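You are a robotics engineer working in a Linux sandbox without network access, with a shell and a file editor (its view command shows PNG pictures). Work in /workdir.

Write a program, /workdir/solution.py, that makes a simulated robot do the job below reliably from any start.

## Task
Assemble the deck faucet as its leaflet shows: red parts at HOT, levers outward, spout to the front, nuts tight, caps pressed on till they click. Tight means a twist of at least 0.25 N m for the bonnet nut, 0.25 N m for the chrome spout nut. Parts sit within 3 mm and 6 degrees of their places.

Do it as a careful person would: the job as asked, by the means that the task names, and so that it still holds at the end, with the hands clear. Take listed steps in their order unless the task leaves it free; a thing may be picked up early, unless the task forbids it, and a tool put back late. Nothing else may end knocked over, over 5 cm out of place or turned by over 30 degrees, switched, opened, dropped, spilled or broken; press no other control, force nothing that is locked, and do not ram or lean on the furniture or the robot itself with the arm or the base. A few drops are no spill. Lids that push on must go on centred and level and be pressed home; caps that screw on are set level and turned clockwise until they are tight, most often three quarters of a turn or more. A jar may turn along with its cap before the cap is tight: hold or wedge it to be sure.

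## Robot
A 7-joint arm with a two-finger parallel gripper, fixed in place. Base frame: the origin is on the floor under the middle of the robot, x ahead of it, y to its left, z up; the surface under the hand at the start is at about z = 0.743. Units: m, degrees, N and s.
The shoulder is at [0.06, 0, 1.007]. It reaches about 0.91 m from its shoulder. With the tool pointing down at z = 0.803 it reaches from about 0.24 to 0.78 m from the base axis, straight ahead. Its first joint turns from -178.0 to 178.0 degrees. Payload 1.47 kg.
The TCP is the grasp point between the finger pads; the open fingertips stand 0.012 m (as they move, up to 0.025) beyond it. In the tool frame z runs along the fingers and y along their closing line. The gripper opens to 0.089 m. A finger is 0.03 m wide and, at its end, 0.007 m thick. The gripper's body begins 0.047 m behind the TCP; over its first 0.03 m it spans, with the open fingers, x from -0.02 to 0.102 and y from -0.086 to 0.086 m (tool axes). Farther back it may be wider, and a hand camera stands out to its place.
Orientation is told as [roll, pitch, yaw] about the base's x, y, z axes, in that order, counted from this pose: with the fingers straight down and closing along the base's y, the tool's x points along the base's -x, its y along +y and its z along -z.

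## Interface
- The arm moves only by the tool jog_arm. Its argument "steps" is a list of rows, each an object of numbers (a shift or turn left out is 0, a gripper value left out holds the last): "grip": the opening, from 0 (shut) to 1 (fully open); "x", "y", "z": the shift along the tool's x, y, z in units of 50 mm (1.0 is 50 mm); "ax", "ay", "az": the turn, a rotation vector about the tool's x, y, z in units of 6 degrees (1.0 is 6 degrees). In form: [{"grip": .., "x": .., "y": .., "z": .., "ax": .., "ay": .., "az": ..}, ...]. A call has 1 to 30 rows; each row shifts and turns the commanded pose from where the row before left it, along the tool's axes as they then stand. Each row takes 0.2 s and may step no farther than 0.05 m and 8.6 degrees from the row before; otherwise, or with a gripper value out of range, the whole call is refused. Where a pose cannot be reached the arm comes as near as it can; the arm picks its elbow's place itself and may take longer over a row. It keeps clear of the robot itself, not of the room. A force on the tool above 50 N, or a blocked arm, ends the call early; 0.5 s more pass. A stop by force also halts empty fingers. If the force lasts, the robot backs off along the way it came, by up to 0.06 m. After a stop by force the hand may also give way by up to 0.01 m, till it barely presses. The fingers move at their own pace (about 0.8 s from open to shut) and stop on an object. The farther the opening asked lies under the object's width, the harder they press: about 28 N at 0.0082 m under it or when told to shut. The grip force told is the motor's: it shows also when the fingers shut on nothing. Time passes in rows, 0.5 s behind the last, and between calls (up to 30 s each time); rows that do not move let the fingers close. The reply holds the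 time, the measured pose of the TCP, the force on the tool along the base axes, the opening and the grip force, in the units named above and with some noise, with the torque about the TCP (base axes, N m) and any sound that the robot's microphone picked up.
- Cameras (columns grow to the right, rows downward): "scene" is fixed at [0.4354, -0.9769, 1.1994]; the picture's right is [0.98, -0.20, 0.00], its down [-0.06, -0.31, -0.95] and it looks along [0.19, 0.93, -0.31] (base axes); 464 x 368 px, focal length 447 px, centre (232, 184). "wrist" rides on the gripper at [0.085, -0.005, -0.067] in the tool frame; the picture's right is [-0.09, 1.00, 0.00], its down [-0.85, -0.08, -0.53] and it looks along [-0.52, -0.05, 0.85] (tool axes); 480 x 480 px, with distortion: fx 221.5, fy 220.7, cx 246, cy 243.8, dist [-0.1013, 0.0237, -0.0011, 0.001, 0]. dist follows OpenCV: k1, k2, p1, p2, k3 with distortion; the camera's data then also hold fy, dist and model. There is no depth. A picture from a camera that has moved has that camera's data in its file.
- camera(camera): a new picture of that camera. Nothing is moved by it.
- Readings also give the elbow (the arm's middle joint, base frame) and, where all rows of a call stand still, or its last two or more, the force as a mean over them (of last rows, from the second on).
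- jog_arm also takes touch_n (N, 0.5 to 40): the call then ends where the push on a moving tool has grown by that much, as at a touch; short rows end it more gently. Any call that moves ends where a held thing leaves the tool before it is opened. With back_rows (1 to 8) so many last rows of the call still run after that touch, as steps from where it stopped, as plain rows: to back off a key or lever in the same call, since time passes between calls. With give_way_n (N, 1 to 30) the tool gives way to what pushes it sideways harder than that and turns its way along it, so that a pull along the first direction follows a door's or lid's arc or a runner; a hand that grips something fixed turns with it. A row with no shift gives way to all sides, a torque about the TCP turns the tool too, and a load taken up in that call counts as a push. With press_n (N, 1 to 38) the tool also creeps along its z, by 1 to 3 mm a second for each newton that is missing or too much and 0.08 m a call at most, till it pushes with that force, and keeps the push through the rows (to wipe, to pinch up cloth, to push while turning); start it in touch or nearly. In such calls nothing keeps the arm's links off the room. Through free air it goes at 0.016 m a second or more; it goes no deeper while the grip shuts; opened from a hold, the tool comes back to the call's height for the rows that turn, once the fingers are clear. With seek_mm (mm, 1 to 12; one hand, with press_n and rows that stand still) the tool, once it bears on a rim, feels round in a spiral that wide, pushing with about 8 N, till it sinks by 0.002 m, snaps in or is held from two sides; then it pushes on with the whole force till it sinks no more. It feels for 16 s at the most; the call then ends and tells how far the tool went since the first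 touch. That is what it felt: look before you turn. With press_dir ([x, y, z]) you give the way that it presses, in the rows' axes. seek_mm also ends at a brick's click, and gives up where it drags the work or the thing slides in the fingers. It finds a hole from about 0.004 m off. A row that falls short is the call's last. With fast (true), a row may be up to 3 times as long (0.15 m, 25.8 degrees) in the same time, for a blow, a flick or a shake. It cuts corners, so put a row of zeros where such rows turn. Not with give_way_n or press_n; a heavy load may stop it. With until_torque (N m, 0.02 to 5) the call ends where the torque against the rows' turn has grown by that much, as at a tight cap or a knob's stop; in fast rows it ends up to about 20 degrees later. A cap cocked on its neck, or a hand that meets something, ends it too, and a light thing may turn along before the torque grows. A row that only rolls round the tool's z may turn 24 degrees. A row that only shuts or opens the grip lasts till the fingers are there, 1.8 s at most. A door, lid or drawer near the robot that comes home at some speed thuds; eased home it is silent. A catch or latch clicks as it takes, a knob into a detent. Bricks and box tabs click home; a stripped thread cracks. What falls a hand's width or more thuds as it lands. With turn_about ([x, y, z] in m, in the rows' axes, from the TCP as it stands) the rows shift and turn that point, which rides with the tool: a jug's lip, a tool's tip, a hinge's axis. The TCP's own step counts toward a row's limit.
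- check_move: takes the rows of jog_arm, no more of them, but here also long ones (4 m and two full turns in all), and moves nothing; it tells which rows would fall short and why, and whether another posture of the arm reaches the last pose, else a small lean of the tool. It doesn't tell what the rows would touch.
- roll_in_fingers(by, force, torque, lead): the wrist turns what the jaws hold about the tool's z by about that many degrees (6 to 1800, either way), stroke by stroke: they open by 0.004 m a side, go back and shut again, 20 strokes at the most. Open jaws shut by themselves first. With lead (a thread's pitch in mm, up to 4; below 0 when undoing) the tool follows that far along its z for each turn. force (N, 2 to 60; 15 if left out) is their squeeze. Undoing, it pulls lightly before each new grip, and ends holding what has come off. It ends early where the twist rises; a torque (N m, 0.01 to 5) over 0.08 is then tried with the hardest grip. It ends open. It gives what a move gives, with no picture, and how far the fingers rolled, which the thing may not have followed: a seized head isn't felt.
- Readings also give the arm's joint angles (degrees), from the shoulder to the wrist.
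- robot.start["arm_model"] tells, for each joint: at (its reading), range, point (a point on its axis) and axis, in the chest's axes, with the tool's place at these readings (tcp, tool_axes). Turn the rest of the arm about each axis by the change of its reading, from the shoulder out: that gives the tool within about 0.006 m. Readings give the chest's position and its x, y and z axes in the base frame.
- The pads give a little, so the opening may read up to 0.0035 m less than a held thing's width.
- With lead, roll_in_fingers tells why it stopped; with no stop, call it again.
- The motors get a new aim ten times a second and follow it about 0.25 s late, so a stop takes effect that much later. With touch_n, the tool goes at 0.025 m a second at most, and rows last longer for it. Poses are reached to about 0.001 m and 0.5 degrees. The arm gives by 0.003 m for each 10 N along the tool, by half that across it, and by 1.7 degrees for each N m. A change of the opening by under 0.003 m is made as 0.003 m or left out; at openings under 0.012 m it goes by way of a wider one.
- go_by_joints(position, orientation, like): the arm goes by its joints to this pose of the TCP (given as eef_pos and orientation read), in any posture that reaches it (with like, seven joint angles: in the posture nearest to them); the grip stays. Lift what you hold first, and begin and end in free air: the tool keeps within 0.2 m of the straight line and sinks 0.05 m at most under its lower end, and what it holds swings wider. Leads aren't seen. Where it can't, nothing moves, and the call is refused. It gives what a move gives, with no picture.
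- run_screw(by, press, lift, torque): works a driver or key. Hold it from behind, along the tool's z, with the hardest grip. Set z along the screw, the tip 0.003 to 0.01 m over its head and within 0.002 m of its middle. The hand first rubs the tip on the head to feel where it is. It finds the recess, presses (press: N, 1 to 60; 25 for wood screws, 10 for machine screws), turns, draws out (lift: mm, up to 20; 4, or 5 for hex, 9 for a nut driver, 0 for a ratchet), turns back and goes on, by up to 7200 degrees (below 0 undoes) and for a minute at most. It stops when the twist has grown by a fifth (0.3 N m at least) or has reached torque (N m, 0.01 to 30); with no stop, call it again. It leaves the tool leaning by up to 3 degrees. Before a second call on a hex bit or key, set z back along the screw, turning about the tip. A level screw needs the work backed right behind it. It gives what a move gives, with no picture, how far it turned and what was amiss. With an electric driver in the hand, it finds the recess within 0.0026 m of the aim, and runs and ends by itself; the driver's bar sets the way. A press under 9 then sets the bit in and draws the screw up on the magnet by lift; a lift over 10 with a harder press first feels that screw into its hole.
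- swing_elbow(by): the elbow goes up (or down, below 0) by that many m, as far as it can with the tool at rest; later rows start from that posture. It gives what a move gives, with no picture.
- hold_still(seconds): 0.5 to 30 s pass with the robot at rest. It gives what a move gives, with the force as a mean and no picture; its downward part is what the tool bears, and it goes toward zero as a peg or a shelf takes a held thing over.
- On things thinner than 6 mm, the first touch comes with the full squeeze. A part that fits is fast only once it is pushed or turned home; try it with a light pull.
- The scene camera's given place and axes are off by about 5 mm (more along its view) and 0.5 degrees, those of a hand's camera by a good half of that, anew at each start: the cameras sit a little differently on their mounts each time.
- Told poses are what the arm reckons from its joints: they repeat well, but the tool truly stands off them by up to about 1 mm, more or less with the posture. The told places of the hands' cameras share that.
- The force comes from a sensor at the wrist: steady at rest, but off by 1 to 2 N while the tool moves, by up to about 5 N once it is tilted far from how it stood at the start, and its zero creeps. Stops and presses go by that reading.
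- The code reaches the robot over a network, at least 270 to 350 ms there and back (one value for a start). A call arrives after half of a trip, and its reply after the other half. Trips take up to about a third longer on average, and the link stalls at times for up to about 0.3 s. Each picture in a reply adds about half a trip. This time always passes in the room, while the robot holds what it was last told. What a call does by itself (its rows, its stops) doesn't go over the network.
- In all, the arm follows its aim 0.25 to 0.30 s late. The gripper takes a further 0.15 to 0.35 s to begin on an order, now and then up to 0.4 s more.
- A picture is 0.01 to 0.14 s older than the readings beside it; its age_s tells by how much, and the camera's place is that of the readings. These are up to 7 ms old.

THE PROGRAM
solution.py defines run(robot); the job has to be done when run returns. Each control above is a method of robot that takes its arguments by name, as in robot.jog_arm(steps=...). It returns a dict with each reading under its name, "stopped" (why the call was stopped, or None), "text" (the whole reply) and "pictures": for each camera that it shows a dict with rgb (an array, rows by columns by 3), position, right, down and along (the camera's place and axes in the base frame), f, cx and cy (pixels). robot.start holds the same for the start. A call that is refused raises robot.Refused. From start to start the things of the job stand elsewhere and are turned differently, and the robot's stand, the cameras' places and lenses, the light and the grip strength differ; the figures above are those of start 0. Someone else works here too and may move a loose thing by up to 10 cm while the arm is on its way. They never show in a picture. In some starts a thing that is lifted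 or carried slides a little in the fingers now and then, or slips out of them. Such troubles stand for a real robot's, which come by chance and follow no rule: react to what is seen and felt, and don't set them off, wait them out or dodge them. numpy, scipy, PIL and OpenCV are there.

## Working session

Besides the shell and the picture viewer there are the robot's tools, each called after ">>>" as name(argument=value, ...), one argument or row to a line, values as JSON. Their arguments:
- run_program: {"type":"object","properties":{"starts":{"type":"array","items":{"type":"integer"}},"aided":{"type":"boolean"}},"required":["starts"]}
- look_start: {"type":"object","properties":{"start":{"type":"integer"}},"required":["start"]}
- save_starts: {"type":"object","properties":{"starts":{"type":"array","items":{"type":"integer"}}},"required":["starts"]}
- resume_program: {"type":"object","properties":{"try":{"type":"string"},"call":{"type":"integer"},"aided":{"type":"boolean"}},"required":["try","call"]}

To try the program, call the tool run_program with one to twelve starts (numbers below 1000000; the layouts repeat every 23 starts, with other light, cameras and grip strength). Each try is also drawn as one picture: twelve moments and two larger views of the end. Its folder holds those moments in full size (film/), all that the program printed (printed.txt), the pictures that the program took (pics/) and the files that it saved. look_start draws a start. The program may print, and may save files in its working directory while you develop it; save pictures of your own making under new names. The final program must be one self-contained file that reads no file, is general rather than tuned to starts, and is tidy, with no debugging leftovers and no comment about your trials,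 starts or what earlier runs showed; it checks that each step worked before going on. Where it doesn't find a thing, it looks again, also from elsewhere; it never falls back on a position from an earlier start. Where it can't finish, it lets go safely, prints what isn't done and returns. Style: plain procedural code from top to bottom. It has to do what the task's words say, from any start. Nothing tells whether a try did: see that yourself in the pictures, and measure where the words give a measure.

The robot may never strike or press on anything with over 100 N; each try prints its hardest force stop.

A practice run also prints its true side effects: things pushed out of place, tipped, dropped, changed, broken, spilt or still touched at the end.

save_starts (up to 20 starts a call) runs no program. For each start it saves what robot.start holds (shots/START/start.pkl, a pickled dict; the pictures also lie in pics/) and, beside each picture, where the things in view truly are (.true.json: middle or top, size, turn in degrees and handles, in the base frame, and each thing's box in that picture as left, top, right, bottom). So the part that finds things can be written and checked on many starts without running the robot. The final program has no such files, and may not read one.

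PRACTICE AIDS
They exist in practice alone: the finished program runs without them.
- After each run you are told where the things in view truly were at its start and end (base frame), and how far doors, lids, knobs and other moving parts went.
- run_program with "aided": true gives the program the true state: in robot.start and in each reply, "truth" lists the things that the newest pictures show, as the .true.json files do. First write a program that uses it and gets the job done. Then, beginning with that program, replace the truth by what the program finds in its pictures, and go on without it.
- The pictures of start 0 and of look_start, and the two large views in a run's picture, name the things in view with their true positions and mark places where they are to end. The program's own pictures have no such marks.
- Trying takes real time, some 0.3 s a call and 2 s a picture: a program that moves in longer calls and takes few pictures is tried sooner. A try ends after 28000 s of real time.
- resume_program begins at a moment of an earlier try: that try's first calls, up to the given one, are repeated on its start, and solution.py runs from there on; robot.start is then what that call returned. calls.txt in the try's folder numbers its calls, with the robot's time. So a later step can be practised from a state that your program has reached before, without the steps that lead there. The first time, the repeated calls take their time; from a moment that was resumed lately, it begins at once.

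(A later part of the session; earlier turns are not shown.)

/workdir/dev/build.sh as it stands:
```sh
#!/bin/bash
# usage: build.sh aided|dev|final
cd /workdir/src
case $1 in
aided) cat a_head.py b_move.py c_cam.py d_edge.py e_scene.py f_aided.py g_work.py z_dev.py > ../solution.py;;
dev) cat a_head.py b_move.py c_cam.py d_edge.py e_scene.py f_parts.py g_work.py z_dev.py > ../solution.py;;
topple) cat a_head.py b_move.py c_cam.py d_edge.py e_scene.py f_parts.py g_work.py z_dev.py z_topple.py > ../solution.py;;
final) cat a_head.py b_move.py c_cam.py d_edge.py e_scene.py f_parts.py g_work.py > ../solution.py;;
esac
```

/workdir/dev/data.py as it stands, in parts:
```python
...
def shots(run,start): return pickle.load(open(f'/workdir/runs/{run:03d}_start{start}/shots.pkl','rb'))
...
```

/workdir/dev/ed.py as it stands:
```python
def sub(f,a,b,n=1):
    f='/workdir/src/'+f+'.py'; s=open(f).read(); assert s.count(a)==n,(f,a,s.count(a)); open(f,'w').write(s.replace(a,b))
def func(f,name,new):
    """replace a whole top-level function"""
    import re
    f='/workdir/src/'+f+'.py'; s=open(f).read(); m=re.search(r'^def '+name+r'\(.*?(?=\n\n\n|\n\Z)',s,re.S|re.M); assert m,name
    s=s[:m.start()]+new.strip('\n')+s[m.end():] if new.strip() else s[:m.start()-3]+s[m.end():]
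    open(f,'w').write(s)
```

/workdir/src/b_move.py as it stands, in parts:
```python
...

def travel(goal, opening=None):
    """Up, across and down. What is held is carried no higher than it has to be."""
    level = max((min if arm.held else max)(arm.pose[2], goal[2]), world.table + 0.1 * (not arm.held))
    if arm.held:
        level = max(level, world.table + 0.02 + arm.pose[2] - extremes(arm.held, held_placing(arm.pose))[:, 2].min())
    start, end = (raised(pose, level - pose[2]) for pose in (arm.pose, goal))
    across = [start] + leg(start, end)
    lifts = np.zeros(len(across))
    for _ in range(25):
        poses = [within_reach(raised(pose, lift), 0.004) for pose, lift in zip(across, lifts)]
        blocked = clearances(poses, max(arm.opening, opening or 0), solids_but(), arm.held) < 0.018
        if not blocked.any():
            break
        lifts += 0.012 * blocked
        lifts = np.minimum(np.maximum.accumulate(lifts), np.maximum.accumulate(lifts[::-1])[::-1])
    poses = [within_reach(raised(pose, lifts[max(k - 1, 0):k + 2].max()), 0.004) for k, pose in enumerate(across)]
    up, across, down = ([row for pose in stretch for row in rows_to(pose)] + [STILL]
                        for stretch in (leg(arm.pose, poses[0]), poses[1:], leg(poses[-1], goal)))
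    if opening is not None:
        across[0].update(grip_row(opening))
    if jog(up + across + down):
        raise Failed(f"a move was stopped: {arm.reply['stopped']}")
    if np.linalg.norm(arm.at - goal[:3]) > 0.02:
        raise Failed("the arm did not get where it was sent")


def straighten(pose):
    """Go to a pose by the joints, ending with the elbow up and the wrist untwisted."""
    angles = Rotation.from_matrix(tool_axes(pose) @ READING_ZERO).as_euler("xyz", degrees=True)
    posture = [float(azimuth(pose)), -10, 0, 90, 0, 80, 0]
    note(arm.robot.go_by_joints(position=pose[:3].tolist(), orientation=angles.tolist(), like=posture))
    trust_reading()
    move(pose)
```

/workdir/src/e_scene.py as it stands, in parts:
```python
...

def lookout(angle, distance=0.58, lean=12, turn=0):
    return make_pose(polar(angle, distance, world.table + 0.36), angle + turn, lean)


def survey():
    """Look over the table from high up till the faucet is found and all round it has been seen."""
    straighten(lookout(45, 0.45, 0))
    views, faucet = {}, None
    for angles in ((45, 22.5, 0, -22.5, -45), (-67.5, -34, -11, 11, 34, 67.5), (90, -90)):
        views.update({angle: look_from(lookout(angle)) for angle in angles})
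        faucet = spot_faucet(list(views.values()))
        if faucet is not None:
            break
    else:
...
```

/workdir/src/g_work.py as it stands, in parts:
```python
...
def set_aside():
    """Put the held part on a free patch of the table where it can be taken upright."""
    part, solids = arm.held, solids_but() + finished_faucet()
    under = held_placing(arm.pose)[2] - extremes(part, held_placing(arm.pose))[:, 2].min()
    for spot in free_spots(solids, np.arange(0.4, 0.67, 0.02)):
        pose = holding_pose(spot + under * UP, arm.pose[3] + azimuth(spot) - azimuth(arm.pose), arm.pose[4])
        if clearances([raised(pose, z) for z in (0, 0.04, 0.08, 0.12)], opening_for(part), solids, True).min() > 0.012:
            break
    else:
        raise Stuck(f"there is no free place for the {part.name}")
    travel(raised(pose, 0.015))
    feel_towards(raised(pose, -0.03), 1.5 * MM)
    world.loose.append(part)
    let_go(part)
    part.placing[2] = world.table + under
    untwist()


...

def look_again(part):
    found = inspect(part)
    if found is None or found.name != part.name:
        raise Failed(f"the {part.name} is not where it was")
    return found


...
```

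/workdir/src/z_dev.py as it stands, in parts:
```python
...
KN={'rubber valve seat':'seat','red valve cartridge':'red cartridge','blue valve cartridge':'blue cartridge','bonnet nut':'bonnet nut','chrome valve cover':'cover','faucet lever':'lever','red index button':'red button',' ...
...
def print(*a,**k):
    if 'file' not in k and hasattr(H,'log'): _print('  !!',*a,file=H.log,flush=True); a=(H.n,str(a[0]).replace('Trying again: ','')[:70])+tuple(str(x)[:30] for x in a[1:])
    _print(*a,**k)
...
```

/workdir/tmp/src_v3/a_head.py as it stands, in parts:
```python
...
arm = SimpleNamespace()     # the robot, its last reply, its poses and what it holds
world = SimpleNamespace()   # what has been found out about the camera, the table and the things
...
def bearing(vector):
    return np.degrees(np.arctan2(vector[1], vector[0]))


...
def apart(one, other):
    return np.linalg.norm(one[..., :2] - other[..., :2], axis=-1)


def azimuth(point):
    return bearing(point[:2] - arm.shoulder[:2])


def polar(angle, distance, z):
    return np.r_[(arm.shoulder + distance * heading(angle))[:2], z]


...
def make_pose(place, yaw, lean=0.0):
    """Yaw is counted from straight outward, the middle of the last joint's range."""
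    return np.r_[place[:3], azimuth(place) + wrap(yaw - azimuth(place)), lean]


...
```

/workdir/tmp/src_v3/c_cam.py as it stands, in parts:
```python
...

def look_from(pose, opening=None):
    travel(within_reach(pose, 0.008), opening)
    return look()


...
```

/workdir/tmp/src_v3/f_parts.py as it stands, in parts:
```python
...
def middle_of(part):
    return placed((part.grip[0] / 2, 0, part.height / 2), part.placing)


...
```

```bash
cd /workdir; grep -E 'stand_up|guess|!!' runs/025_start19/log.txt | sed -n '20,200p' | sed -E 's/bring_within_reach\/right\///; s/ F \[/ F[/; s/, /,/g' | cut -c1-210
```

```text
  guess bonnet nut 0.71 [ 0.682 -0.413] -> bonnet nut r90 m0.86 l0.76 q0.05 e-10 [11. -6.] | bonnet nut r90 m0.73 l0.71 q0.03 e-12 [ 24. -24.]
  guess bonnet nut 0.69 [ 0.334 -0.39 ] -> bonnet nut r180 m1.51 l0.76 q0.51 e49 [-3. -1.] | bonnet nut r0 m1.43 l0.72 q0.47 e24 [-3. -1.]
  guess spout 0.66 [0.547 0.007] -> spout r0 m1.54 l0.81 q0.47 e56 [-2.  0.] | spout r0 m1.22 l0.72 q0.22 e-8 [ -3. -12.]
  guess seat 0.66 [ 0.239 -0.423] -> seat r0 m1.46 l0.82 q0.74 e30 [-14.  -4.] | cover r90 m1.28 l0.69 q0.19 e-8 [-21.  21.]
  guess red cartridge 0.79 [0.519 0.407] -> red cartridge r106 m1.57 l0.79 q0.56 e40 [0. 1.] | red cartridge r0 m1.22 l0.73 q0.20 e-7 [-8. 24.]
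  !! stock seat:90 lever:-90 blue cartridge:106 bonnet nut:180 red cartridge:106
  guess seat 0.93 [0.378 0.009] -> seat r90 m1.59 l0.93 q0.72 e17 [-0. -0.] | seat r90 m1.59 l0.94 q0.70 e19 [ 1. 17.]
145 999.2 stand_up/travel seat [0.4493,0.1572,0.7882] [-0.2,-0.1,-158.2] F[-0.6,-0.1,0.0] Tz 0.02 o 0.0199  
146 1002.6 stand_up/feel_towards seat [0.4497,0.1568,0.7724] [-0.2,-0.1,-158.2] F[-0.5,0.0,0.5] Tz 0.02 o 0.0199 stopped in row 13: touch 
147 1003.9 stand_up/move seat [0.4497,0.1566,0.7733] [-0.2,-0.1,-158.2] F[-0.2,0.0,0.2] Tz 0.03 o 0.0199  
148 1005.7 stand_up/set_grip seat [0.4497,0.1566,0.7733] [-0.2,-0.1,-158.2] F[-0.1,0.1,0.3] Tz 0.03 o 0.0259  
149 1009.7 stand_up seat [0.4369,0.1514,0.7701] [0.1,58.0,-158.2] F[-0.5,0.2,0.3] Tz -0.04 o 0.0259  
150 1011.5 stand_up/set_grip seat [0.437,0.1516,0.7701] [0.1,58.0,-158.2] F[-0.5,0.5,1.1] Tz -0.06 o 0.0199  
151 1016.5 stand_up seat [0.4659,0.163,0.7915] [0.3,-32.0,-158.2] F[-0.5,0.0,0.4] Tz 0.03 o 0.0199  
152 1020.8 stand_up/feel_towards seat [0.4666,0.1631,0.7713] [0.3,-31.9,-158.2] F[-0.6,-0.2,1.0] Tz 0.05 o 0.0199 stopped in row 17: touch 
153 1022.1 stand_up/move seat [0.4667,0.1633,0.7722] [0.3,-31.9,-158.2] F[-0.5,0.2,0.5] Tz 0.06 o 0.0199  
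154 1024.2 stand_up/set_grip seat [0.4667,0.1637,0.7721] [0.0,-31.9,-158.0] F[-0.4,0.0,0.3] Tz 0.04 o 0.0259  
155 1025.9 stand_up/set_grip seat [0.4667,0.1637,0.7721] [0.0,-31.9,-158.0] F[-0.5,-0.3,0.2] Tz 0.02 o 0.0427  
156 1027.3 stand_up/move seat [0.4669,0.163,0.8327] [0.0,-31.8,-158.0] F[-0.5,0.3,0.4] Tz 0.07 o 0.0427  
  guess seat 0.00 [0.45  0.156] -> seat r0 m1.60 l0.89 q0.76 e32 [0. 1.] | seat r90 m1.20 l0.80 q0.30 e2 [ 0. -7.]
  !! upright seat
  guess lever 0.90 [0.335 0.406] -> lever r-90 m1.46 l0.90 q0.44 e18 [ 0. -1.] | lever r90 m1.32 l0.88 q0.24 e-1 [ 4. 15.]
167 1055.1 stand_up/travel lever [0.5259,0.1144,0.7804] [-0.2,0.1,-166.2] F[-0.5,0.0,-0.8] Tz 0.03 o 0.0835  
168 1058.9 stand_up/feel_towards lever [0.5266,0.1147,0.763] [-0.2,0.2,-166.2] F[-0.3,-0.1,1.0] Tz 0.02 o 0.0835 stopped in row 14: touch 
169 1060.2 stand_up/move lever [0.526,0.1143,0.7641] [-0.2,0.1,-166.2] F[-0.8,-0.1,-0.3] Tz 0.03 o 0.0835  
170 1061.9 stand_up/set_grip lever [0.5261,0.1143,0.7642] [-0.2,0.2,-166.2] F[-0.6,0.0,0.5] Tz 0.03 o 0.0888  
171 1066.0 stand_up lever [0.5322,0.1159,0.7636] [0.0,-37.0,-166.3] F[-0.6,0.3,0.4] Tz 0.07 o 0.0888  
172 1068.5 stand_up/set_grip lever [0.5325,0.1162,0.7642] [0.1,-37.0,-166.3] F[-0.4,0.0,0.6] Tz 0.04 o 0.0835  
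173 1073.4 stand_up lever [0.5173,0.1132,0.7879] [-0.1,52.9,-166.3] F[-1.0,0.1,0.1] Tz -0.01 o 0.0835  
174 1078.1 stand_up/feel_towards lever [0.5179,0.1132,0.7629] [0.0,52.9,-166.2] F[-0.9,0.6,1.2] Tz -0.05 o 0.0835 stopped in row 19: touch 
175 1079.4 stand_up/move lever [0.5179,0.113,0.7636] [-0.1,52.9,-166.3] F[-0.7,0.2,-0.4] Tz -0.03 o 0.0835  
176 1081.1 stand_up/set_grip lever [0.518,0.113,0.7638] [-0.1,52.9,-166.3] F[-0.5,0.0,0.6] Tz 0.0 o 0.0888  
177 1082.4 stand_up/set_grip lever [0.518,0.113,0.7637] [-0.1,52.9,-166.3] F[-0.8,0.2,0.6] Tz -0.04 o 0.0888  
178 1084.0 stand_up/move lever [0.5174,0.1134,0.8239] [-0.1,52.9,-166.3] F[-0.5,0.2,0.5] Tz -0.03 o 0.0888  
  guess lever 0.00 [0.526 0.115] -> lever r0 m1.61 l0.85 q0.63 e51 [-8. 26.] | lever r180 m1.60 l0.88 q0.54 e42 [-8. 26.]
  !! upright lever
  guess blue cartridge 0.76 [0.444 0.018] -> blue cartridge r106 m1.52 l0.76 q0.52 e34 [-1. -0.] | blue button r90 m1.16 l0.73 q0.30 e1 [11. 19.]
189 1112.8 stand_up/travel blue cartridge [0.4749,-0.2415,0.7916] [-0.1,0.1,149.9] F[-0.5,-0.2,-0.2] Tz 0.03 o 0.0269  
190 1116.4 stand_up/feel_towards blue cartridge [0.4748,-0.2417,0.7747] [-0.1,0.1,149.9] F[-0.5,0.1,0.8] Tz 0.03 o 0.0269 stopped in row 14: touch 
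191 1117.7 stand_up/move blue cartridge [0.4751,-0.2415,0.7754] [-0.1,0.0,149.9] F[-0.7,0.4,0.1] Tz 0.02 o 0.0269  
192 1119.4 stand_up/set_grip blue cartridge [0.4751,-0.2416,0.7755] [-0.1,0.1,149.9] F[-0.6,0.3,0.8] Tz 0.02 o 0.0319  
193 1123.5 stand_up blue cartridge [0.4863,-0.2469,0.7737] [0.3,-36.9,149.7] F[-0.6,0.7,0.7] Tz 0.05 o 0.0319  
194 1125.3 stand_up/set_grip blue cartridge [0.4861,-0.2472,0.7732] [0.3,-36.9,149.7] F[-0.6,0.4,0.5] Tz 0.03 o 0.0269  
195 1130.9 stand_up blue cartridge [0.4589,-0.231,0.793] [-0.5,58.1,149.4] F[-0.9,-0.1,0.0] Tz 0.1 o 0.0269  
196 1135.9 stand_up/feel_towards blue cartridge [0.4594,-0.232,0.7675] [-0.3,58.1,149.6] F[-0.9,0.2,1.4] Tz 0.07 o 0.0269 stopped in row 20: touch 
197 1137.2 stand_up/move blue cartridge [0.4595,-0.232,0.7683] [-0.3,58.0,149.6] F[-0.7,0.0,-0.1] Tz 0.07 o 0.0269  
198 1138.9 stand_up/set_grip blue cartridge [0.4595,-0.232,0.7683] [0.6,58.0,150.4] F[-0.8,-0.1,0.7] Tz 0.09 o 0.0319  
199 1140.8 stand_up/set_grip blue cartridge [0.4595,-0.232,0.7683] [0.6,58.0,150.4] F[-0.8,-0.2,0.7] Tz 0.11 o 0.0492  
200 1142.3 stand_up/move blue cartridge [0.4601,-0.2316,0.8285] [-0.2,58.0,149.7] F[-0.5,0.1,0.8] Tz 0.06 o 0.0492  
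201 1147.0 stand_up/untwist/travel blue cartridge [0.4919,-0.2509,1.1011] [0.1,0.1,149.9] F[-0.6,0.1,0.5] Tz 0.02 o 0.0492  
202 1150.2 stand_up/untwist/straighten blue cartridge [0.4924,-0.2509,1.1013] [-0.3,-0.1,149.8] F[-0.5,0.2,0.7] Tz 0.01 o 0.0492  
203 1151.5 stand_up/untwist/straighten/move blue cartridge [0.4925,-0.2512,1.1015] [0.3,0.0,149.8] F[-0.4,-0.2,0.3] Tz 0.02 o 0.0492  
  guess blue cartridge 0.00 [ 0.475 -0.241] -> blue cartridge r0 m1.55 l0.80 q0.63 e44 [-1. -1.] | seat r0 m1.12 l0.55 q0.54 e15 [-1. -2.]
  !! upright blue cartridge
  guess bonnet nut 0.76 [ 0.331 -0.392] -> bonnet nut r180 m1.51 l0.77 q0.47 e44 [-1. -1.] | bonnet nut r0 m1.43 l0.73 q0.46 e21 [-1. -1.]
214 1177.3 stand_up/travel bonnet nut [0.368,-0.3686,0.7842] [-0.1,0.0,129.6] F[-0.6,0.0,-0.3] Tz 0.03 o 0.0415  
215 1180.7 stand_up/feel_towards bonnet nut [0.3676,-0.3689,0.7684] [0.0,0.0,129.6] F[-0.4,0.1,0.7] Tz 0.03 o 0.0415 stopped in row 13: touch 
216 1182.0 stand_up/move bonnet nut [0.3676,-0.3687,0.7694] [-0.1,0.0,129.6] F[-0.2,0.0,-0.2] Tz 0.03 o 0.0415  
217 1184.1 stand_up/set_grip bonnet nut [0.3676,-0.3687,0.7694] [-0.1,0.0,129.6] F[-0.4,-0.1,0.5] Tz 0.02 o 0.0468  
218 1188.2 stand_up bonnet nut [0.3608,-0.3599,0.7699] [0.2,57.9,130.0] F[-0.7,0.4,0.7] Tz 0.07 o 0.0468  
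219 1190.5 stand_up/set_grip bonnet nut [0.361,-0.3597,0.7696] [-0.1,58.3,129.8] F[-1.0,0.0,0.9] Tz 0.1 o 0.0415  
220 1195.5 stand_up bonnet nut [0.3817,-0.3833,0.7854] [0.1,-32.0,129.8] F[-0.4,-0.2,-0.6] Tz -0.03 o 0.0415  
221 1198.3 stand_up/feel_towards bonnet nut [0.3815,-0.3836,0.7753] [0.1,-31.9,129.7] F[-0.7,-0.1,0.6] Tz -0.03 o 0.0415 stopped in row 10: touch 
222 1199.6 stand_up/move bonnet nut [0.3816,-0.3835,0.7761] [0.1,-31.9,129.7] F[-0.7,0.0,-0.4] Tz -0.03 o 0.0415  
223 1201.3 stand_up/set_grip bonnet nut [0.3816,-0.3836,0.7762] [0.1,-31.9,129.7] F[-0.8,-0.2,0.5] Tz -0.04 o 0.0468  
224 1205.6 stand_up bonnet nut [0.3557,-0.3555,0.7729] [0.1,58.0,130.0] F[-0.7,0.0,0.8] Tz 0.1 o 0.0468  
225 1208.0 stand_up/set_grip bonnet nut [0.356,-0.3557,0.7727] [0.1,58.0,130.0] F[-0.9,0.0,1.2] Tz 0.11 o 0.0403  
226 1213.0 stand_up bonnet nut [0.3745,-0.3779,0.8047] [-0.1,-31.8,130.0] F[-0.6,-0.5,-0.4] Tz -0.04 o 0.0403  
227 1219.0 stand_up/feel_towards bonnet nut [0.3744,-0.3781,0.7705] [0.0,-31.9,130.0] F[-0.9,0.2,0.5] Tz -0.05 o 0.0403 stopped in row 25: touch 
228 1220.3 stand_up/move bonnet nut [0.3744,-0.3781,0.7711] [0.0,-31.9,130.0] F[-0.9,-0.2,-0.1] Tz -0.06 o 0.0403  
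229 1222.0 stand_up/set_grip bonnet nut [0.3745,-0.3782,0.7711] [0.0,-31.9,130.0] F[-0.9,-0.1,0.4] Tz -0.05 o 0.0473  
230 1223.9 stand_up/set_grip bonnet nut [0.3744,-0.3782,0.7711] [0.0,-31.9,130.0] F[-1.1,-0.2,0.5] Tz -0.06 o 0.0641  
231 1225.5 stand_up/move bonnet nut [0.3743,-0.3784,0.8316] [0.0,-31.9,130.0] F[-0.7,0.4,0.6] Tz 0.0 o 0.0641  
  guess bonnet nut 0.00 [ 0.367 -0.369] -> bonnet nut r0 m1.67 l0.79 q0.75 e54 [ 1. -1.] | bonnet nut r180 m1.43 l0.78 q0.34 e17 [ 1. -1.]
  !! upright bonnet nut
  guess red cartridge 0.79 [0.52  0.408] -> red cartridge r106 m1.55 l0.78 q0.54 e37 [-0. -0.] | red button r90 m1.24 l0.76 q0.28 e1 [-10.  20.]
242 1254.8 stand_up/travel red cartridge [0.4498,0.224,0.7918] [-0.1,-0.3,-150.2] F[-0.4,0.0,-0.1] Tz 0.03 o 0.0271  
243 1258.3 stand_up/feel_towards red cartridge [0.4499,0.2243,0.7751] [-0.1,-0.3,-150.2] F[-0.6,0.2,0.8] Tz 0.03 o 0.0271 stopped in row 14: touch 
244 1259.7 stand_up/move red cartridge [0.4496,0.2245,0.7758] [-0.1,-0.3,-150.2] F[-0.4,-0.1,-0.3] Tz 0.03 o 0.0271  
245 1261.5 stand_up/set_grip red cartridge [0.4497,0.2245,0.7759] [-0.1,-0.3,-150.2] F[-0.5,0.0,0.5] Tz 0.02 o 0.0319  
246 1265.6 stand_up red cartridge [0.4609,0.2297,0.7727] [0.4,-36.7,-150.6] F[-0.5,-0.1,0.7] Tz 0.06 o 0.0319  
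247 1267.3 stand_up/set_grip red cartridge [0.4611,0.2295,0.7728] [0.4,-36.8,-150.6] F[-0.5,-0.1,0.7] Tz 0.06 o 0.0269  
248 1272.3 stand_up red cartridge [0.4349,0.2142,0.7924] [0.2,58.0,-150.2] F[-0.7,-0.5,-0.2] Tz 0.02 o 0.0269  
249 1277.1 stand_up/feel_towards red cartridge [0.4361,0.2148,0.7684] [0.1,58.0,-150.3] F[-0.5,0.1,1.0] Tz -0.03 o 0.0269 stopped in row 19: touch 
250 1278.4 stand_up/move red cartridge [0.4362,0.215,0.7691] [0.1,58.0,-150.3] F[-0.7,-0.2,0.0] Tz -0.02 o 0.0269  
251 1279.9 stand_up/set_grip red cartridge [0.4362,0.215,0.7691] [0.1,58.0,-150.3] F[-0.7,-0.1,0.8] Tz -0.04 o 0.0319  
252 1281.6 stand_up/set_grip red cartridge [0.4362,0.215,0.7691] [0.1,58.0,-150.3] F[-0.6,0.0,0.8] Tz -0.04 o 0.0487  
253 1283.1 stand_up/move red cartridge [0.4359,0.2146,0.8291] [0.2,58.0,-150.3] F[-1.1,0.0,1.0] Tz -0.05 o 0.0487  
  guess red cartridge 0.00 [0.45  0.224] -> red cartridge r0 m1.69 l0.89 q0.58 e39 [-1. -3.] | red button r0 m1.16 l0.72 q0.40 e6 [-1. -4.]
  !! upright red cartridge
  !! Stopped: end of test. Not done: seat at HOT,seat at COLD,red cartridge at HOT,blue cartridge at COLD,bonnet nut at HOT,bonnet nut at COLD,cover at HOT,cover at COLD,lever at HOT,lever at COLD,red button at
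  !! Trying again: the arm did not get where it was sent.
  !! Trying again: the arm did not get where it was sent.
  !! Trying again: the arm did not get where it was sent.
  !! Trying again: the arm did not get where it was sent.
  !! Trying again: the arm did not get where it was sent.
  !! Trying again: the arm did not get where it was sent.
  !! Trying again: the arm did not get where it was sent.
  !! The hand could not be withdrawn: it failed too often.
```

```bash
cd /workdir; grep -E '^(6[0-4]|25[4-9]) ' runs/025_start19/log.txt | cut -c1-330; python3 - <<'EOF'
import sys; sys.path.insert(0,'dev')
from data import *
D=shots(25,19)
for c in D['calls']:
    if c['n'] in (59,61,63,64,250,251,252,253,254,256,257): print(c['n'],c['r']['joint angles'],c['goal'])
EOF
```

```text
60 take_stock/take_stock/search/inspect/look_down_on/look_from picture 27
61 771.2 take_stock/take_stock/search/inspect/look_down_on/look_from/travel seat [0.5947, 0.4126, 0.8439] [0.0, 14.9, -143.3] F [-0.1, 0.5, 0.8] Tz -0.02 o 0.0329  
62 take_stock/take_stock/search/inspect/look_down_on/look_from picture 28
63 776.6 take_stock/take_stock/search/inspect/look_down_on/look_from/travel bonnet nut [0.4481, 0.4674, 0.8563] [0.0, 7.4, -140.7] F [-0.6, 0.6, 0.2] Tz -0.01 o 0.054 out of reach, approached as far as the arm can: row 6 (row 6: joint 1 at its end (1 is at the shoulder); short by 0.018 m and 1.0 degrees) 
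64 777.6 back_off None [0.4487, 0.4669, 0.8562] [0.0, 7.4, -140.7] F [-0.3, 0.2, 0.2] Tz -0.01 o 0.054  
254 1287.1 bring_within_reach/right/look_again/inspect/look_down_on/look_from/travel red cartridge [0.356, 0.2302, 0.8642] [0.0, 0.2, 179.9] F [-0.6, -0.1, 0.3] Tz 0.02 o 0.0288  
255 bring_within_reach/right/look_again/inspect/look_down_on/look_from picture 77
256 1291.3 withdraw/back_off None [0.3558, 0.23, 0.864] [0.1, 0.2, 179.9] F [-0.7, 0.2, 0.3] Tz 0.03 o 0.0288  
257 1294.4 withdraw/travel None [0.4092, 0.2712, 1.101] [-0.1, 0.3, -159.2] F [-0.5, 0.4, 0.0] Tz 0.04 o 0.0883 out of reach, approached as far as the arm can: row 10 (row 10: joint 5, 6 at its end (1 is at the shoulder); short by 0.007 m and 2.0 degrees) 
258 1295.5 back_off None [0.4095, 0.2707, 1.1017] [-0.2, 0.4, -159.3] F [-0.6, 0.2, 0.3] Tz 0.02 o 0.0883  
259 1296.5 withdraw/back_off None [0.4095, 0.2707, 1.1017] [-0.2, 0.4, -159.3] F [-0.7, 0.1, 0.3] Tz 0.02 o 0.0883  
59 [75.9, -59.4, -77.6, 144.8, -62.1, 71.8, -24.0] [ 0.4114 -0.0406  0.8478 63.3333  0.    ]
61 [172.9, -61.6, -112.4, 85.3, -67.1, 60.3, 34.5] [ 0.5946  0.4126  0.8449 36.4664 15.    ]
63 [175.2, -73.1, -91.8, 94.6, -79.0, 82.2, 50.4] [ 0.311   0.4809  0.8573 42.      0.    ]
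64 [175.3, -73.0, -91.9, 94.5, -78.8, 82.2, 50.3] [ 0.4481  0.4674  0.8563 39.3     7.4   ]
250 [37.4, 44.1, -7.1, 158.3, -0.4, -80.1, 5.6] [ 0.4361  0.2148  0.7694 29.6152 58.    ]
251 [37.4, 44.1, -7.1, 158.3, -0.4, -80.1, 5.6] [ 0.4361  0.2148  0.7694 29.6152 58.    ]
252 [37.4, 44.2, -7.1, 158.3, -0.4, -80.1, 5.6] [ 0.4361  0.2148  0.7694 29.6152 58.    ]
253 [37.9, 26.4, -8.2, 165.4, -1.2, -69.6, 3.9] [ 0.4361  0.2148  0.8294 29.6152 58.    ]
254 [30.8, 17.6, 8.8, 112.4, 176.4, -50.2, -138.4] [ 0.3558  0.2301  0.8642 -0.3551  0.    ]
256 [26.4, 17.8, 14.1, 112.5, 174.2, -50.2, -136.3] [ 0.3558  0.2301  0.8642 -0.3551  0.    ]
257 [32.1, 27.7, 10.7, 57.8, 175.1, -94.6, -159.6] [ 0.4546  0.307   1.1014 37.8845  0.    ]
```

```bash
cd /workdir; python3 - <<'EOF'
import sys; sys.path.insert(0,'dev')
from data import *
for run,s in [(21,0),(22,1),(22,5),(23,3),(23,5),(23,6),(23,22),(25,19)]:
    D=shots(run,s); J=np.array([c['r']['joint angles'] for c in D['calls']]); L=np.array(['look_from' in c['tag'] for c in D['calls']])
    print(run,s,'j3',np.abs(J[:,2]).max(),'j5',np.abs(J[:,4]).max(),'j6min',J[:,5].min(),J[L,5].min(),'n>35',(np.abs(J[:,[2,4]]).max(1)>35).sum(),'untw',sum('untwist/straighten'==c['tag'][-18:] for c in D['calls']))
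for c in D['calls'][12:36]: print(c['n'],c['r']['joint angles'],c['goal'].round(2))
EOF
```

```text
21 0 j3 110.9 j5 169.0 j6min -94.2 36.3 n>35 30 untw 3
22 1 j3 118.9 j5 54.4 j6min -10.3 34.6 n>35 49 untw 2
22 5 j3 135.1 j5 55.8 j6min -74.7 33.0 n>35 188 untw 3
23 3 j3 134.5 j5 53.5 j6min -18.4 39.0 n>35 69 untw 2
23 5 j3 136.5 j5 164.5 j6min -94.5 32.3 n>35 93 untw 2
23 6 j3 69.5 j5 44.7 j6min -46.1 23.7 n>35 47 untw 2
23 22 j3 83.3 j5 48.9 j6min -40.3 29.7 n>35 51 untw 3
25 19 j3 150.7 j5 176.4 j6min -95.0 -50.2 n>35 78 untw 1
23 [9.1, 2.9, -13.2, 93.7, 24.8, 89.4, -104.2] [ 0.53  0.07  1.1  98.54 25.  ]
25 [12.0, 25.1, -21.9, 84.3, 9.3, 72.4, -94.6] [ 0.65 -0.05  0.98 83.82  0.  ]
27 [3.3, 29.7, -25.4, 78.1, 12.7, 74.8, -106.3] [ 0.65 -0.16  0.98 83.82  0.  ]
29 [-9.4, 38.7, -24.6, 64.0, 15.2, 80.2, -115.6] [ 0.65 -0.27  0.98 83.82  0.  ]
31 [26.9, 42.4, -55.2, 71.6, 34.2, 82.3, 71.2] [  0.68  -0.08   0.98 -96.18   0.  ]
33 [36.3, 41.3, -53.7, 72.3, 32.7, 82.0, 81.7] [  0.68   0.03   0.98 -96.18   0.  ]
35 [42.5, 44.6, -52.7, 66.2, 34.3, 84.3, 91.8] [  0.68   0.13   0.98 -96.18   0.  ]
37 [43.1, -56.0, -60.9, 163.4, -53.0, 65.2, 37.4] [  0.31  -0.06   0.84 -10.36   0.  ]
39 [115.5, -51.6, -114.5, 91.0, -57.6, 57.4, 32.2] [  0.69  -0.19   0.88 -17.78  15.  ]
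41 [149.3, -51.7, -106.3, 105.5, -54.4, 67.9, 32.3] [ 0.54  0.25  0.84 29.64  0.  ]
43 [133.2, -61.6, -93.6, 107.8, -63.5, 78.4, -59.8] [  0.56   0.16   0.86 117.     0.  ]
45 [23.6, -56.1, -68.5, 156.5, -56.8, 66.8, 39.5] [  0.28  -0.2    0.85 -39.37   0.  ]
47 [91.4, -40.4, -56.9, 156.4, -41.1, 56.2, 28.0] [ 0.31  0.18  0.86 39.64  0.  ]
49 [66.0, -23.9, -48.1, 154.9, -25.4, 44.4, 115.2] [  0.37   0.11   0.85 -76.15   0.  ]
51 [91.5, -38.5, -121.6, 102.2, -37.0, 61.2, 24.1] [  0.49  -0.36   0.86 -40.36   0.  ]
53 [97.3, -33.9, -137.6, 97.9, -26.1, 58.6, 85.8] [   0.45   -0.43    0.86 -117.      0.  ]
55 [163.3, -62.8, -122.1, 65.4, -57.3, 62.4, 24.5] [ 0.77  0.18  0.86 13.64 15.  ]
57 [143.7, -42.6, -88.1, 134.1, -51.2, 60.4, 14.6] [ 0.33  0.32  0.85 73.64  0.  ]
59 [75.9, -59.4, -77.6, 144.8, -62.1, 71.8, -24.0] [ 0.41 -0.04  0.85 63.33  0.  ]
61 [172.9, -61.6, -112.4, 85.3, -67.1, 60.3, 34.5] [ 0.59  0.41  0.84 36.47 15.  ]
63 [175.2, -73.1, -91.8, 94.6, -79.0, 82.2, 50.4] [ 0.31  0.48  0.86 42.    0.  ]
64 [175.3, -73.0, -91.9, 94.5, -78.8, 82.2, 50.3] [ 0.45  0.47  0.86 39.3   7.4 ]
65 [175.3, -73.0, -91.9, 94.5, -78.8, 82.2, 50.3] [ 0.45  0.47  0.86 39.3   0.  ]
66 [44.8, -5.0, 0.1, 100.3, 0.1, 84.9, 0.1] [ 0.45  0.47  0.86 39.3   0.  ]
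```

```bash
cd /workdir; cat > dev/swing.py <<'EOF'
import sys; sys.path.insert(0,'dev')
from data import *
for a in sys.argv[1:]:
    run,s=map(int,a.split(':'))
    D=shots(run,s); sh=D['arm']['shoulder']; C=D['calls']
    def off(c):
        d=np.array(c['r']['eef_pos'])-sh; d[2]=0; d/=np.linalg.norm(d)
        return np.cross(d,np.array(c['r']['elbow'])-sh)[2]
    print(run,s,'max %.2f'%max(abs(off(c)) for c in C),'zmin %.2f'%min(c['r']['elbow'][2] for c in C),' '.join('%d/%d/%d'%(off(c)*100,c['r']['joint angles'][1],c['r']['joint angles'][2]) for c in C if c['tag'].endswith('set_on/move') or 'measure' in c['tag']))
EOF
python3 dev/swing.py 21:0 22:1 23:3 23:5 23:6 23:22 25:19
```

```text
21 0 max 0.28 zmin 0.97 0/9/1 0/10/-8 1/15/-12 -1/30/6 0/36/4 -1/29/8 1/29/-6 0/29/-1 -2/29/13 0/35/0 2/36/-15 0/35/0 2/36/-15 0/35/0 2/36/-15 0/35/0 2/36/-15 0/35/0 0/28/3 0/35/0 0/28/0 1/35/-6 -2/29/17 3/36/-21 0/28/-4 1/35/-8 0/28/-2 0/20/0 0/29/0 0/29/-1 0/29/0
22 1 max 0.14 zmin 1.07 4/28/-31 4/32/-31 4/41/-32 9/47/-59 10/46/-61 9/49/-61 -1/32/9 0/37/4 -1/30/7 -1/31/9 -4/33/24 -4/33/24 -4/33/23 -1/31/7 -1/31/6 0/35/2 0/36/2 -3/37/17 -3/38/18 -3/37/16 0/36/1 0/36/0 0/30/5 0/35/-5 1/29/-10 2/35/-12 -1/30/11 3/37/-22 1/30/-7 1/35/-10 1/30/-8 0/21/-7 0/30/-5 0/30/-4 1/30/-6
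23 3 max 0.16 zmin 1.05 2/23/-19 3/28/-23 3/38/-22 8/37/-53 8/36/-54 8/37/-51 -3/29/20 -2/34/14 -3/27/19 -2/33/14 -5/29/30 -3/33/17 -3/27/21 -2/32/12 -7/32/41 0/31/1 -3/27/19
23 5 max 0.20 zmin 1.03 4/28/-29 4/33/-29 3/43/-27 9/47/-58 9/44/-58 9/45/-58 -4/33/24 -2/39/14 -3/31/18 -2/38/12 -3/31/21 -2/37/15 -3/30/18 -1/37/11 -6/34/35 0/36/3 -3/30/18 -2/37/14 -2/31/16 -2/22/20 -3/32/21 -3/31/19 -2/31/16
23 6 max 0.12 zmin 1.06 1/27/-10 1/31/-11 1/40/-11 6/36/-42 6/34/-41 6/37/-40 -3/33/18 -2/37/14 -3/31/18 -2/35/12 -2/31/17 -1/35/7 -1/29/9 0/34/2 -4/32/27 2/35/-12 0/30/0 0/34/-3 0/29/0 0/20/3 0/29/5 0/29/5 0/29/-1
23 22 max 0.23 zmin 1.02 4/25/-27 4/30/-28 4/39/-26 9/45/-57 9/43/-58 9/44/-56 -3/31/16 -1/36/9 0/29/2 0/35/-1 0/28/1 1/34/-6 0/28/-5 1/34/-9 -2/29/16 2/35/-16 0/28/0 0/34/-3
25 19 max 0.28 zmin 1.05 3/25/-21 3/29/-25 3/38/-24 8/42/-55 8/41/-53 7/44/-52 1/24/-13 2/28/-18 2/38/-17 7/39/-47 7/37/-45 6/41/-44
```

```bash
cd /workdir; python3 - <<'EOF'
exec(open('dev/ed.py').read())
func('g_work','untwist','')
sub('g_work','''    untwist()
''','',2)
sub('g_work','''def look_again(part):
''','''def look_again(part):
    untwist(40)
''')
func('e_scene','lookout','')
sub('b_move','def travel(goal, opening=None):','def travel(goal, opening=None, slack=0.02):')
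sub('b_move','goal[:3]) > 0.02:','goal[:3]) > slack:')
open('src/b_move.py','a').write('''

def lookout(angle, distance=0.58, lean=12, turn=0):
    return make_pose(polar(angle, distance, world.table + 0.36), angle + turn, lean)


def untwist(limit):
    """The elbow and the wrist wander in the course of many moves: bring them back, high over the table."""
    joints = arm.reply["joint angles"]
    if max(abs(joints[2]), abs(joints[4])) > limit or joints[5] < 0:
        travel(lookout(azimuth(arm.pose), 0.5, arm.pose[4]), slack=0.1)
        straighten(lookout(azimuth(arm.pose), 0.5, 0))
''')
sub('c_cam','''def look_from(pose, opening=None):
''','''def look_from(pose, opening=None):
    untwist(70)
''')
EOF
dev/build.sh topple
```

```text
(no output)
```

>>> resume_program(
  try="020_start21",
  call=304,
  aided=true,
)

```text
start 21: the program ran to its end; ended at 1007 s after 155 calls; force stops 0; side effects: faucet bonnet1 was dropped, not set down; picture: runs/026_start21/film.png
truly, at the start (base frame, m): rubber valve seat middle [0.448, -0.016, 0.744], turned -83.0 degrees; red valve cartridge middle [0.691, -0.329, 0.763], turned -44.0 degrees; chrome valve cover middle [0.668, 0.033, 0.752], turned -96.0 degrees; faucet lever middle [0.818, 0.165, 0.744], turned -44.0 degrees; white bearing ring middle [0.51, -0.066, 0.74], turned -113.0 degrees; rubber valve seat middle [0.474, -0.281, 0.744], turned -88.0 degrees; blue valve cartridge middle [0.665, 0.126, 0.763], turned 179.0 degrees; chrome valve cover middle [0.554, -0.425, 0.752], turned -125.0 degrees; faucet lever middle [0.626, -0.578, 0.744], turned 11.0 degrees; white bearing ring middle [0.429, -0.272, 0.74], turned -103.0 degrees; swing spout middle [0.512, -0.177, 0.771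], turned -18.0 degrees; bonnet nut middle [0.77, 0.055, 0.744], turned -132.0 degrees; red index button middle [0.405, -0.496, 0.743], turned -93.0 degrees; bonnet nut middle [0.541, -0.521, 0.744], turned -82.0 degrees; blue index button middle [0.604, 0.142, 0.743], turned -88.0 degrees; chrome spout nut middle [0.657, -0.028, 0.742], turned -84.0 degrees
truly, at the end (base frame, m): 
153 Stopped: the blue cartridge was not found. Not done: seat at HOT, seat at COLD, red
```

>>> resume_program(
  try="020_start16",
  call=342,
  aided=true,
)

```text
start 16: the program ran to its end; ended at 1900 s after 398 calls; force stops 0; side effects: faucet hot cartridge on the floor; faucet hot cartridge was dropped, not set down; faucet cold cartridge was dropped, not set down; faucet bell1 was dropped, not set down; faucet spout was dropped, not set down; faucet bell0 was dropped, not set down; picture: runs/027_start16/film.png
truly, at the start (base frame, m): rubber valve seat middle [0.54, 0.096, 0.746], turned -99.0 degrees; red valve cartridge middle [0.548, 0.217, 0.765], turned -81.0 degrees; chrome valve cover middle [0.677, 0.092, 0.754], turned -120.0 degrees; faucet lever middle [0.741, 0.217, 0.746], turned -13.0 degrees; white bearing ring middle [0.45, -0.009, 0.742], turned -72.0 degrees; rubber valve seat middle [0.445, -0.188, 0.746], turned -78.0 degrees; blue valve cartridge middle [0.584, -0.324, 0.765], turned -127.0 degrees; chrome valve cover middle [0.601, -0.501, 0.754], turned -77.0 degrees; faucet lever middle [0.692, -0.516, 0.746], turned -26.0 degrees; white bearing ring middle [0.535, -0.27, 0.742], turned -111.0 degrees; swing spout middle [0.52, -0.13, 0.774], turned -7.0 degrees; bonnet nut middle [0.726, -0.024, 0.745],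 turned -110.0 degrees; red index button middle [0.729, -0.38, 0.744], turned -95.0 degrees; bonnet nut middle [0.456, -0.341, 0.745], turned -88.0 degrees; blue index button middle [0.695, -0.337, 0.744], turned -139.0 degrees; chrome spout nut middle [0.742, 0.121, 0.744], turned -89.0 degrees
truly, at the end (base frame, m): rubber valve seat middle [0.596, 0.207, 0.748], turned -130.0 degrees; chrome valve cover middle [0.556, 0.265, 0.754], turned 157.0 degrees; faucet lever middle [0.465, 0.294, 0.746], turned -9.0 degrees; white bearing ring middle [0.343, 0.215, 0.742], turned -34.0 degrees; rubber valve seat middle [0.276, -0.352, 0.748], turned -88.0 degrees; blue valve cartridge middle [0.405, -0.249, 0.748], turned -69.0 degrees; chrome valve cover middle [0.391, -0.445, 0.754], turned -90.0 degrees; faucet lever middle [0.429, -0.578, 0.746], turned -11.0 degrees; white bearing ring middle [0.414, 0.005, 0.742], turned -72.0 degrees; swing spout middle [0.343, -0.176, 0.76], turned -7.0 degrees; bonnet nut middle [0.428, 0.118, 0.745], turned -86.0 degrees; red index button middle [0.521, -0.464, 0.744], turned -110.0 degrees; bonnet nut middle [0.252, -0.493, 0.745], turned -111.0 degrees; blue index button middle [0.421, -0.413, 0.744], turned 19.0 degrees; chrome spout nut middle [0.742, 0.121, 0.744], turned -92.0 degrees; black dome cap middle [0.621, 0.167, 0.746], turned -55.0 degrees
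218 the arm did not get where it was sent.
396 Stopped: the red cartridge was not found. Not done: seat at HOT, seat at COLD, red
```

```bash
cd /workdir; cat > dev/stock.py <<'EOF'
"""stock.py run start: truth against the final list of loose parts"""
exec(open('dev/off.py').read())
run,s=map(int,sys.argv[1:3]); D=shots(run,s); vars(world).update(D['world']); T={}
for k in D['shots']:
    for t in k['truth']:
        if t['name'] in KN: T[(t['name'],tuple(np.round(t['centre'],2)))]=t
for t in T.values():
    P=[p for p in world.loose if apart(middle_of(p),np.array(t['centre']))<(0.06 if p.kind=='spout' else 0.035)]
    if t['tilt']>10 or not P or P[0].name!=KN[t['name']] or P[0].toppled: print(KN[t['name']],t['tilt'],t['centre'],'r %.2f az %.0f'%(apart(np.array(t['centre']),D['arm']['shoulder']),bearing(np.array(t['centre'])-D['arm']['shoulder'])),'->',[(p.name,int(p.placing[5])) for p in P])
print('faucet',world.faucet)
EOF
cat dev/off.py; python3 dev/stock.py 26 21; python3 dev/stock.py 27 16; grep -c untwist/straighten/move runs/02[67]*/log.txt;  grep -E '^21[4-9] ' runs/027_start16/log.txt | cut -c1-300; grep guess runs/026_start21/log.txt | cut -c1-150
```

```text
import sys; sys.path.insert(0,'/workdir/dev')
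from data import *
exec(open('/workdir/solution.py').read())
class Fake:
    def camera(s,camera): return dict(pictures=dict(wrist=s.k['pic']))
arm.robot=Fake(); arm.shoulder=np.array([0.06,0,1.007]); arm.held=None
def view_of(k):
    arm.robot.k=k; arm.at=k['p']; arm.axes=k['R']; arm.opening=k['opening'] if 'opening' in k else k['r']['opening']; v=look(); v.rgb=k['pic']['rgb']; return v
straighten=lambda p:0
faucet [  0.6351  -0.207    0.797  -12.6367   0.       0.       0.9879]
seat 90 [0.596, 0.207, 0.748] r 0.57 az 21 -> [('seat', 90)]
red cartridge 106 [-0.455, 0.443, 0.008] r 0.68 az 139 -> []
cover 180 [0.556, 0.265, 0.754] r 0.56 az 28 -> []
seat 90 [0.276, -0.352, 0.748] r 0.41 az -58 -> [('seat', 90)]
blue cartridge 106 [0.405, -0.249, 0.748] r 0.43 az -36 -> [('blue cartridge', 106)]
lever 0 [0.429, -0.578, 0.746] r 0.69 az -57 -> []
spout 2 [0.343, -0.176, 0.76] r 0.33 az -32 -> []
blue button 180 [0.421, -0.413, 0.744] r 0.55 az -49 -> [('blue button', 180)]
faucet [ 0.6391 -0.1478  0.7975 -7.5009  0.      0.      1.015 ]
runs/026_start21/log.txt:1
runs/027_start16/log.txt:7
214 take_stock/take_stock/find_missing/search/inspect/look_down_on/look_from picture 93
215 1328.5 take_stock/take_stock/find_missing/search/inspect/look_down_on/look_from/travel spout [0.2595, 0.2644, 0.8606] [0.1, 0.0, -97.0] F [0.2, -1.0, -0.1] Tz -0.02 o 0.0361  TRUE [0.343, -0.176, 0.76] -7.0 tilt 2
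216 take_stock/take_stock/find_missing/search/inspect/look_down_on/look_from picture 94
217 1338.6 take_stock/take_stock/find_missing/search/inspect/look_down_on/look_from/travel spout [0.5561, -0.4455, 0.8611] [0.0, 12.3, 144.0] F [-0.1, -0.8, -0.1] Tz 0.01 o 0.0361  TRUE [0.343, -0.176, 0.76] -7.0 tilt 2
218 1339.7 take_stock/take_stock/find_missing/search/inspect/look_down_on/look_from/travel spout [0.5517, -0.4544, 0.8612] [0.1, 12.4, 143.0] F [0.1, -1.2, 0.0] Tz 0.0 o 0.0361 out of reach, approached as far as the arm can: row 1 (row 1: joint 1 at its end (1 is at the shoulder); short by 0.021 m a
219 1340.8 back_off None [0.5517, -0.4541, 0.8616] [0.1, 12.4, 143.0] F [0.3, -0.7, 0.0] Tz -0.01 o 0.0361  
  guess cap 0.94 [ 0.488 -0.334] -> cap r180 m1.80 l0.92 q0.76 e45 [-1. -1.] | cap r0 m1.65 l0.86 q0.68 e20 [-1. -1.]
  guess seat 0.91 [ 0.238 -0.449] -> seat r90 m1.56 l0.94 q0.73 e22 [-10.  -3.] | seat r90 m1.55 l0.94 q0.71 e21 [-14.  13.]
  guess lever 0.91 [0.545 0.343] -> lever r0 m1.70 l0.88 q0.64 e46 [-1. -0.] | lever r180 m1.67 l0.89 q0.63 e48 [-1. -0.]
  guess spout nut 0.90 [ 0.43  -0.272] -> ring r0 m1.77 l0.92 q0.83 e62 [-0. -0.] | spout nut r0 m1.53 l0.89 q0.53 e28 [-0. -0.]
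  guess red button 0.90 [ 0.358 -0.087] -> red button r90 m1.64 l0.89 q0.50 e10 [-5. -4.] | red button r90 m1.64 l0.89 q0.50 e9 [3. 3.]
  guess lever 0.88 [ 0.253 -0.577] -> lever r-90 m1.47 l0.88 q0.52 e28 [-5.  0.] | lever r90 m1.25 l0.82 q0.32 e7 [-20.  -3.]
  guess spout nut 0.88 [ 0.513 -0.064] -> ring r0 m1.80 l0.90 q0.82 e61 [-2. -1.] | spout nut r0 m1.49 l0.84 q0.51 e25 [-2. -1.]
  guess blue button 0.88 [0.605 0.133] -> blue button r0 m1.72 l0.94 q0.56 e13 [0. 2.] | blue button r180 m1.63 l0.94 q0.40 e7 [-0.  2.]
  guess cover 0.86 [ 0.368 -0.034] -> cover r180 m1.65 l0.85 q0.60 e84 [ 1. -1.] | cover r0 m1.28 l0.75 q0.34 e10 [2. 1.]
  guess spout 0.84 [ 0.533 -0.114] -> spout r0 m1.59 l0.86 q0.46 e54 [-0. -1.] | lever r90 m1.23 l0.75 q0.48 e22 [  0. -24.]
  guess seat 0.83 [0.73  0.318] -> seat r90 m1.24 l0.80 q0.51 e9 [8. 3.] | seat r90 m1.23 l0.80 q0.50 e8 [ 10. -13.]
  guess spout nut 0.82 [ 0.658 -0.024] -> spout nut r0 m1.74 l0.89 q0.70 e41 [-0. -2.] | ring r0 m1.25 l0.70 q0.44 e17 [-0. -2.]
  guess bonnet nut 0.78 [0.505 0.076] -> bonnet nut r0 m1.63 l0.83 q0.61 e35 [ 1. -1.] | bonnet nut r180 m1.36 l0.76 q0.31 e10 [ 1. -1.]
  guess cover 0.77 [ 0.878 -0.082] -> 
  guess cover 0.75 [0.593 0.186] -> cover r180 m1.70 l0.89 q0.62 e89 [  5. -17.] | cover r0 m1.31 l0.77 q0.39 e15 [  7. -16.]
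  guess bonnet nut 0.74 [ 0.335 -0.349] -> bonnet nut r0 m1.63 l0.80 q0.66 e42 [-1.  1.] | bonnet nut r180 m1.40 l0.74 q0.40 e25 [-1.  1.]
  guess blue cartridge 0.74 [0.45  0.116] -> seat r90 m1.21 l0.53 q0.34 e4 [-24.  18.] | seat r90 m1.18 l0.53 q0.30 e2 [-24.   7.]
  guess red cartridge 0.70 [ 0.24  -0.392] -> red cartridge r106 m1.49 l0.76 q0.45 e27 [-6.  1.] | red button r90 m1.29 l0.78 q0.32 e2 [-24.  14.]
  guess blue cartridge 0.74 [0.453 0.138] -> seat r90 m1.01 l0.48 q0.38 e6 [-26.  -3.] | seat r90 m1.01 l0.48 q0.35 e4 [-23. -13.]
  guess blue cartridge 0.63 [ 0.873 -0.087] -> spout r0 m0.07 l0.47 q0.19 e-14 [-21.  24.]
  guess blue cartridge 0.54 [ 0.485 -0.242] -> cap r180 m1.44 l0.85 q0.18 e-5 [ 23. -12.] | cap r0 m1.42 l0.81 q0.28 e1 [ 21. -12.]
  guess blue cartridge 0.52 [ 0.745 -0.514] -> 
  guess blue cartridge 0.74 [0.453 0.141] -> seat r90 m1.02 l0.49 q0.39 e6 [-22. -14.] | seat r90 m1.00 l0.49 q0.35 e4 [-26.  -4.]
  guess blue cartridge 0.71 [ 0.885 -0.087] -> 
  guess blue cartridge 0.62 [ 0.773 -0.519] -> 
  guess blue cartridge 0.52 [ 0.538 -0.257] -> cap r90 m1.50 l0.80 q0.40 e5 [-21.   1.] | cap r0 m1.38 l0.77 q0.23 e0 [-25.   8.]
  guess blue cartridge 0.74 [0.455 0.128] -> seat r90 m1.01 l0.47 q0.33 e3 [-24.   4.] | cap r90 m0.79 l0.45 q0.16 e-4 [-22.  -1.]
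  guess blue cartridge 0.60 [ 0.898 -0.064] -> 
  guess blue cartridge 0.58 [ 0.86  -0.074] -> lever r90 m0.42 l0.54 q0.35 e9 [-17.  14.] | ring r0 m0.35 l0.48 q0.23 e-1 [-21.  10.]
  guess blue cartridge 0.57 [ 0.488 -0.334] -> cap r180 m1.82 l0.92 q0.79 e50 [-1. -2.] | cap r0 m1.60 l0.86 q0.58 e14 [-1. -2.]
  guess blue cartridge 0.51 [0.71  0.393] -> red button r90 m1.38 l0.73 q0.31 e2 [25. 22.] | red cartridge r106 m0.78 l0.54 q0.14 e-12 [ 2. 23.]
```

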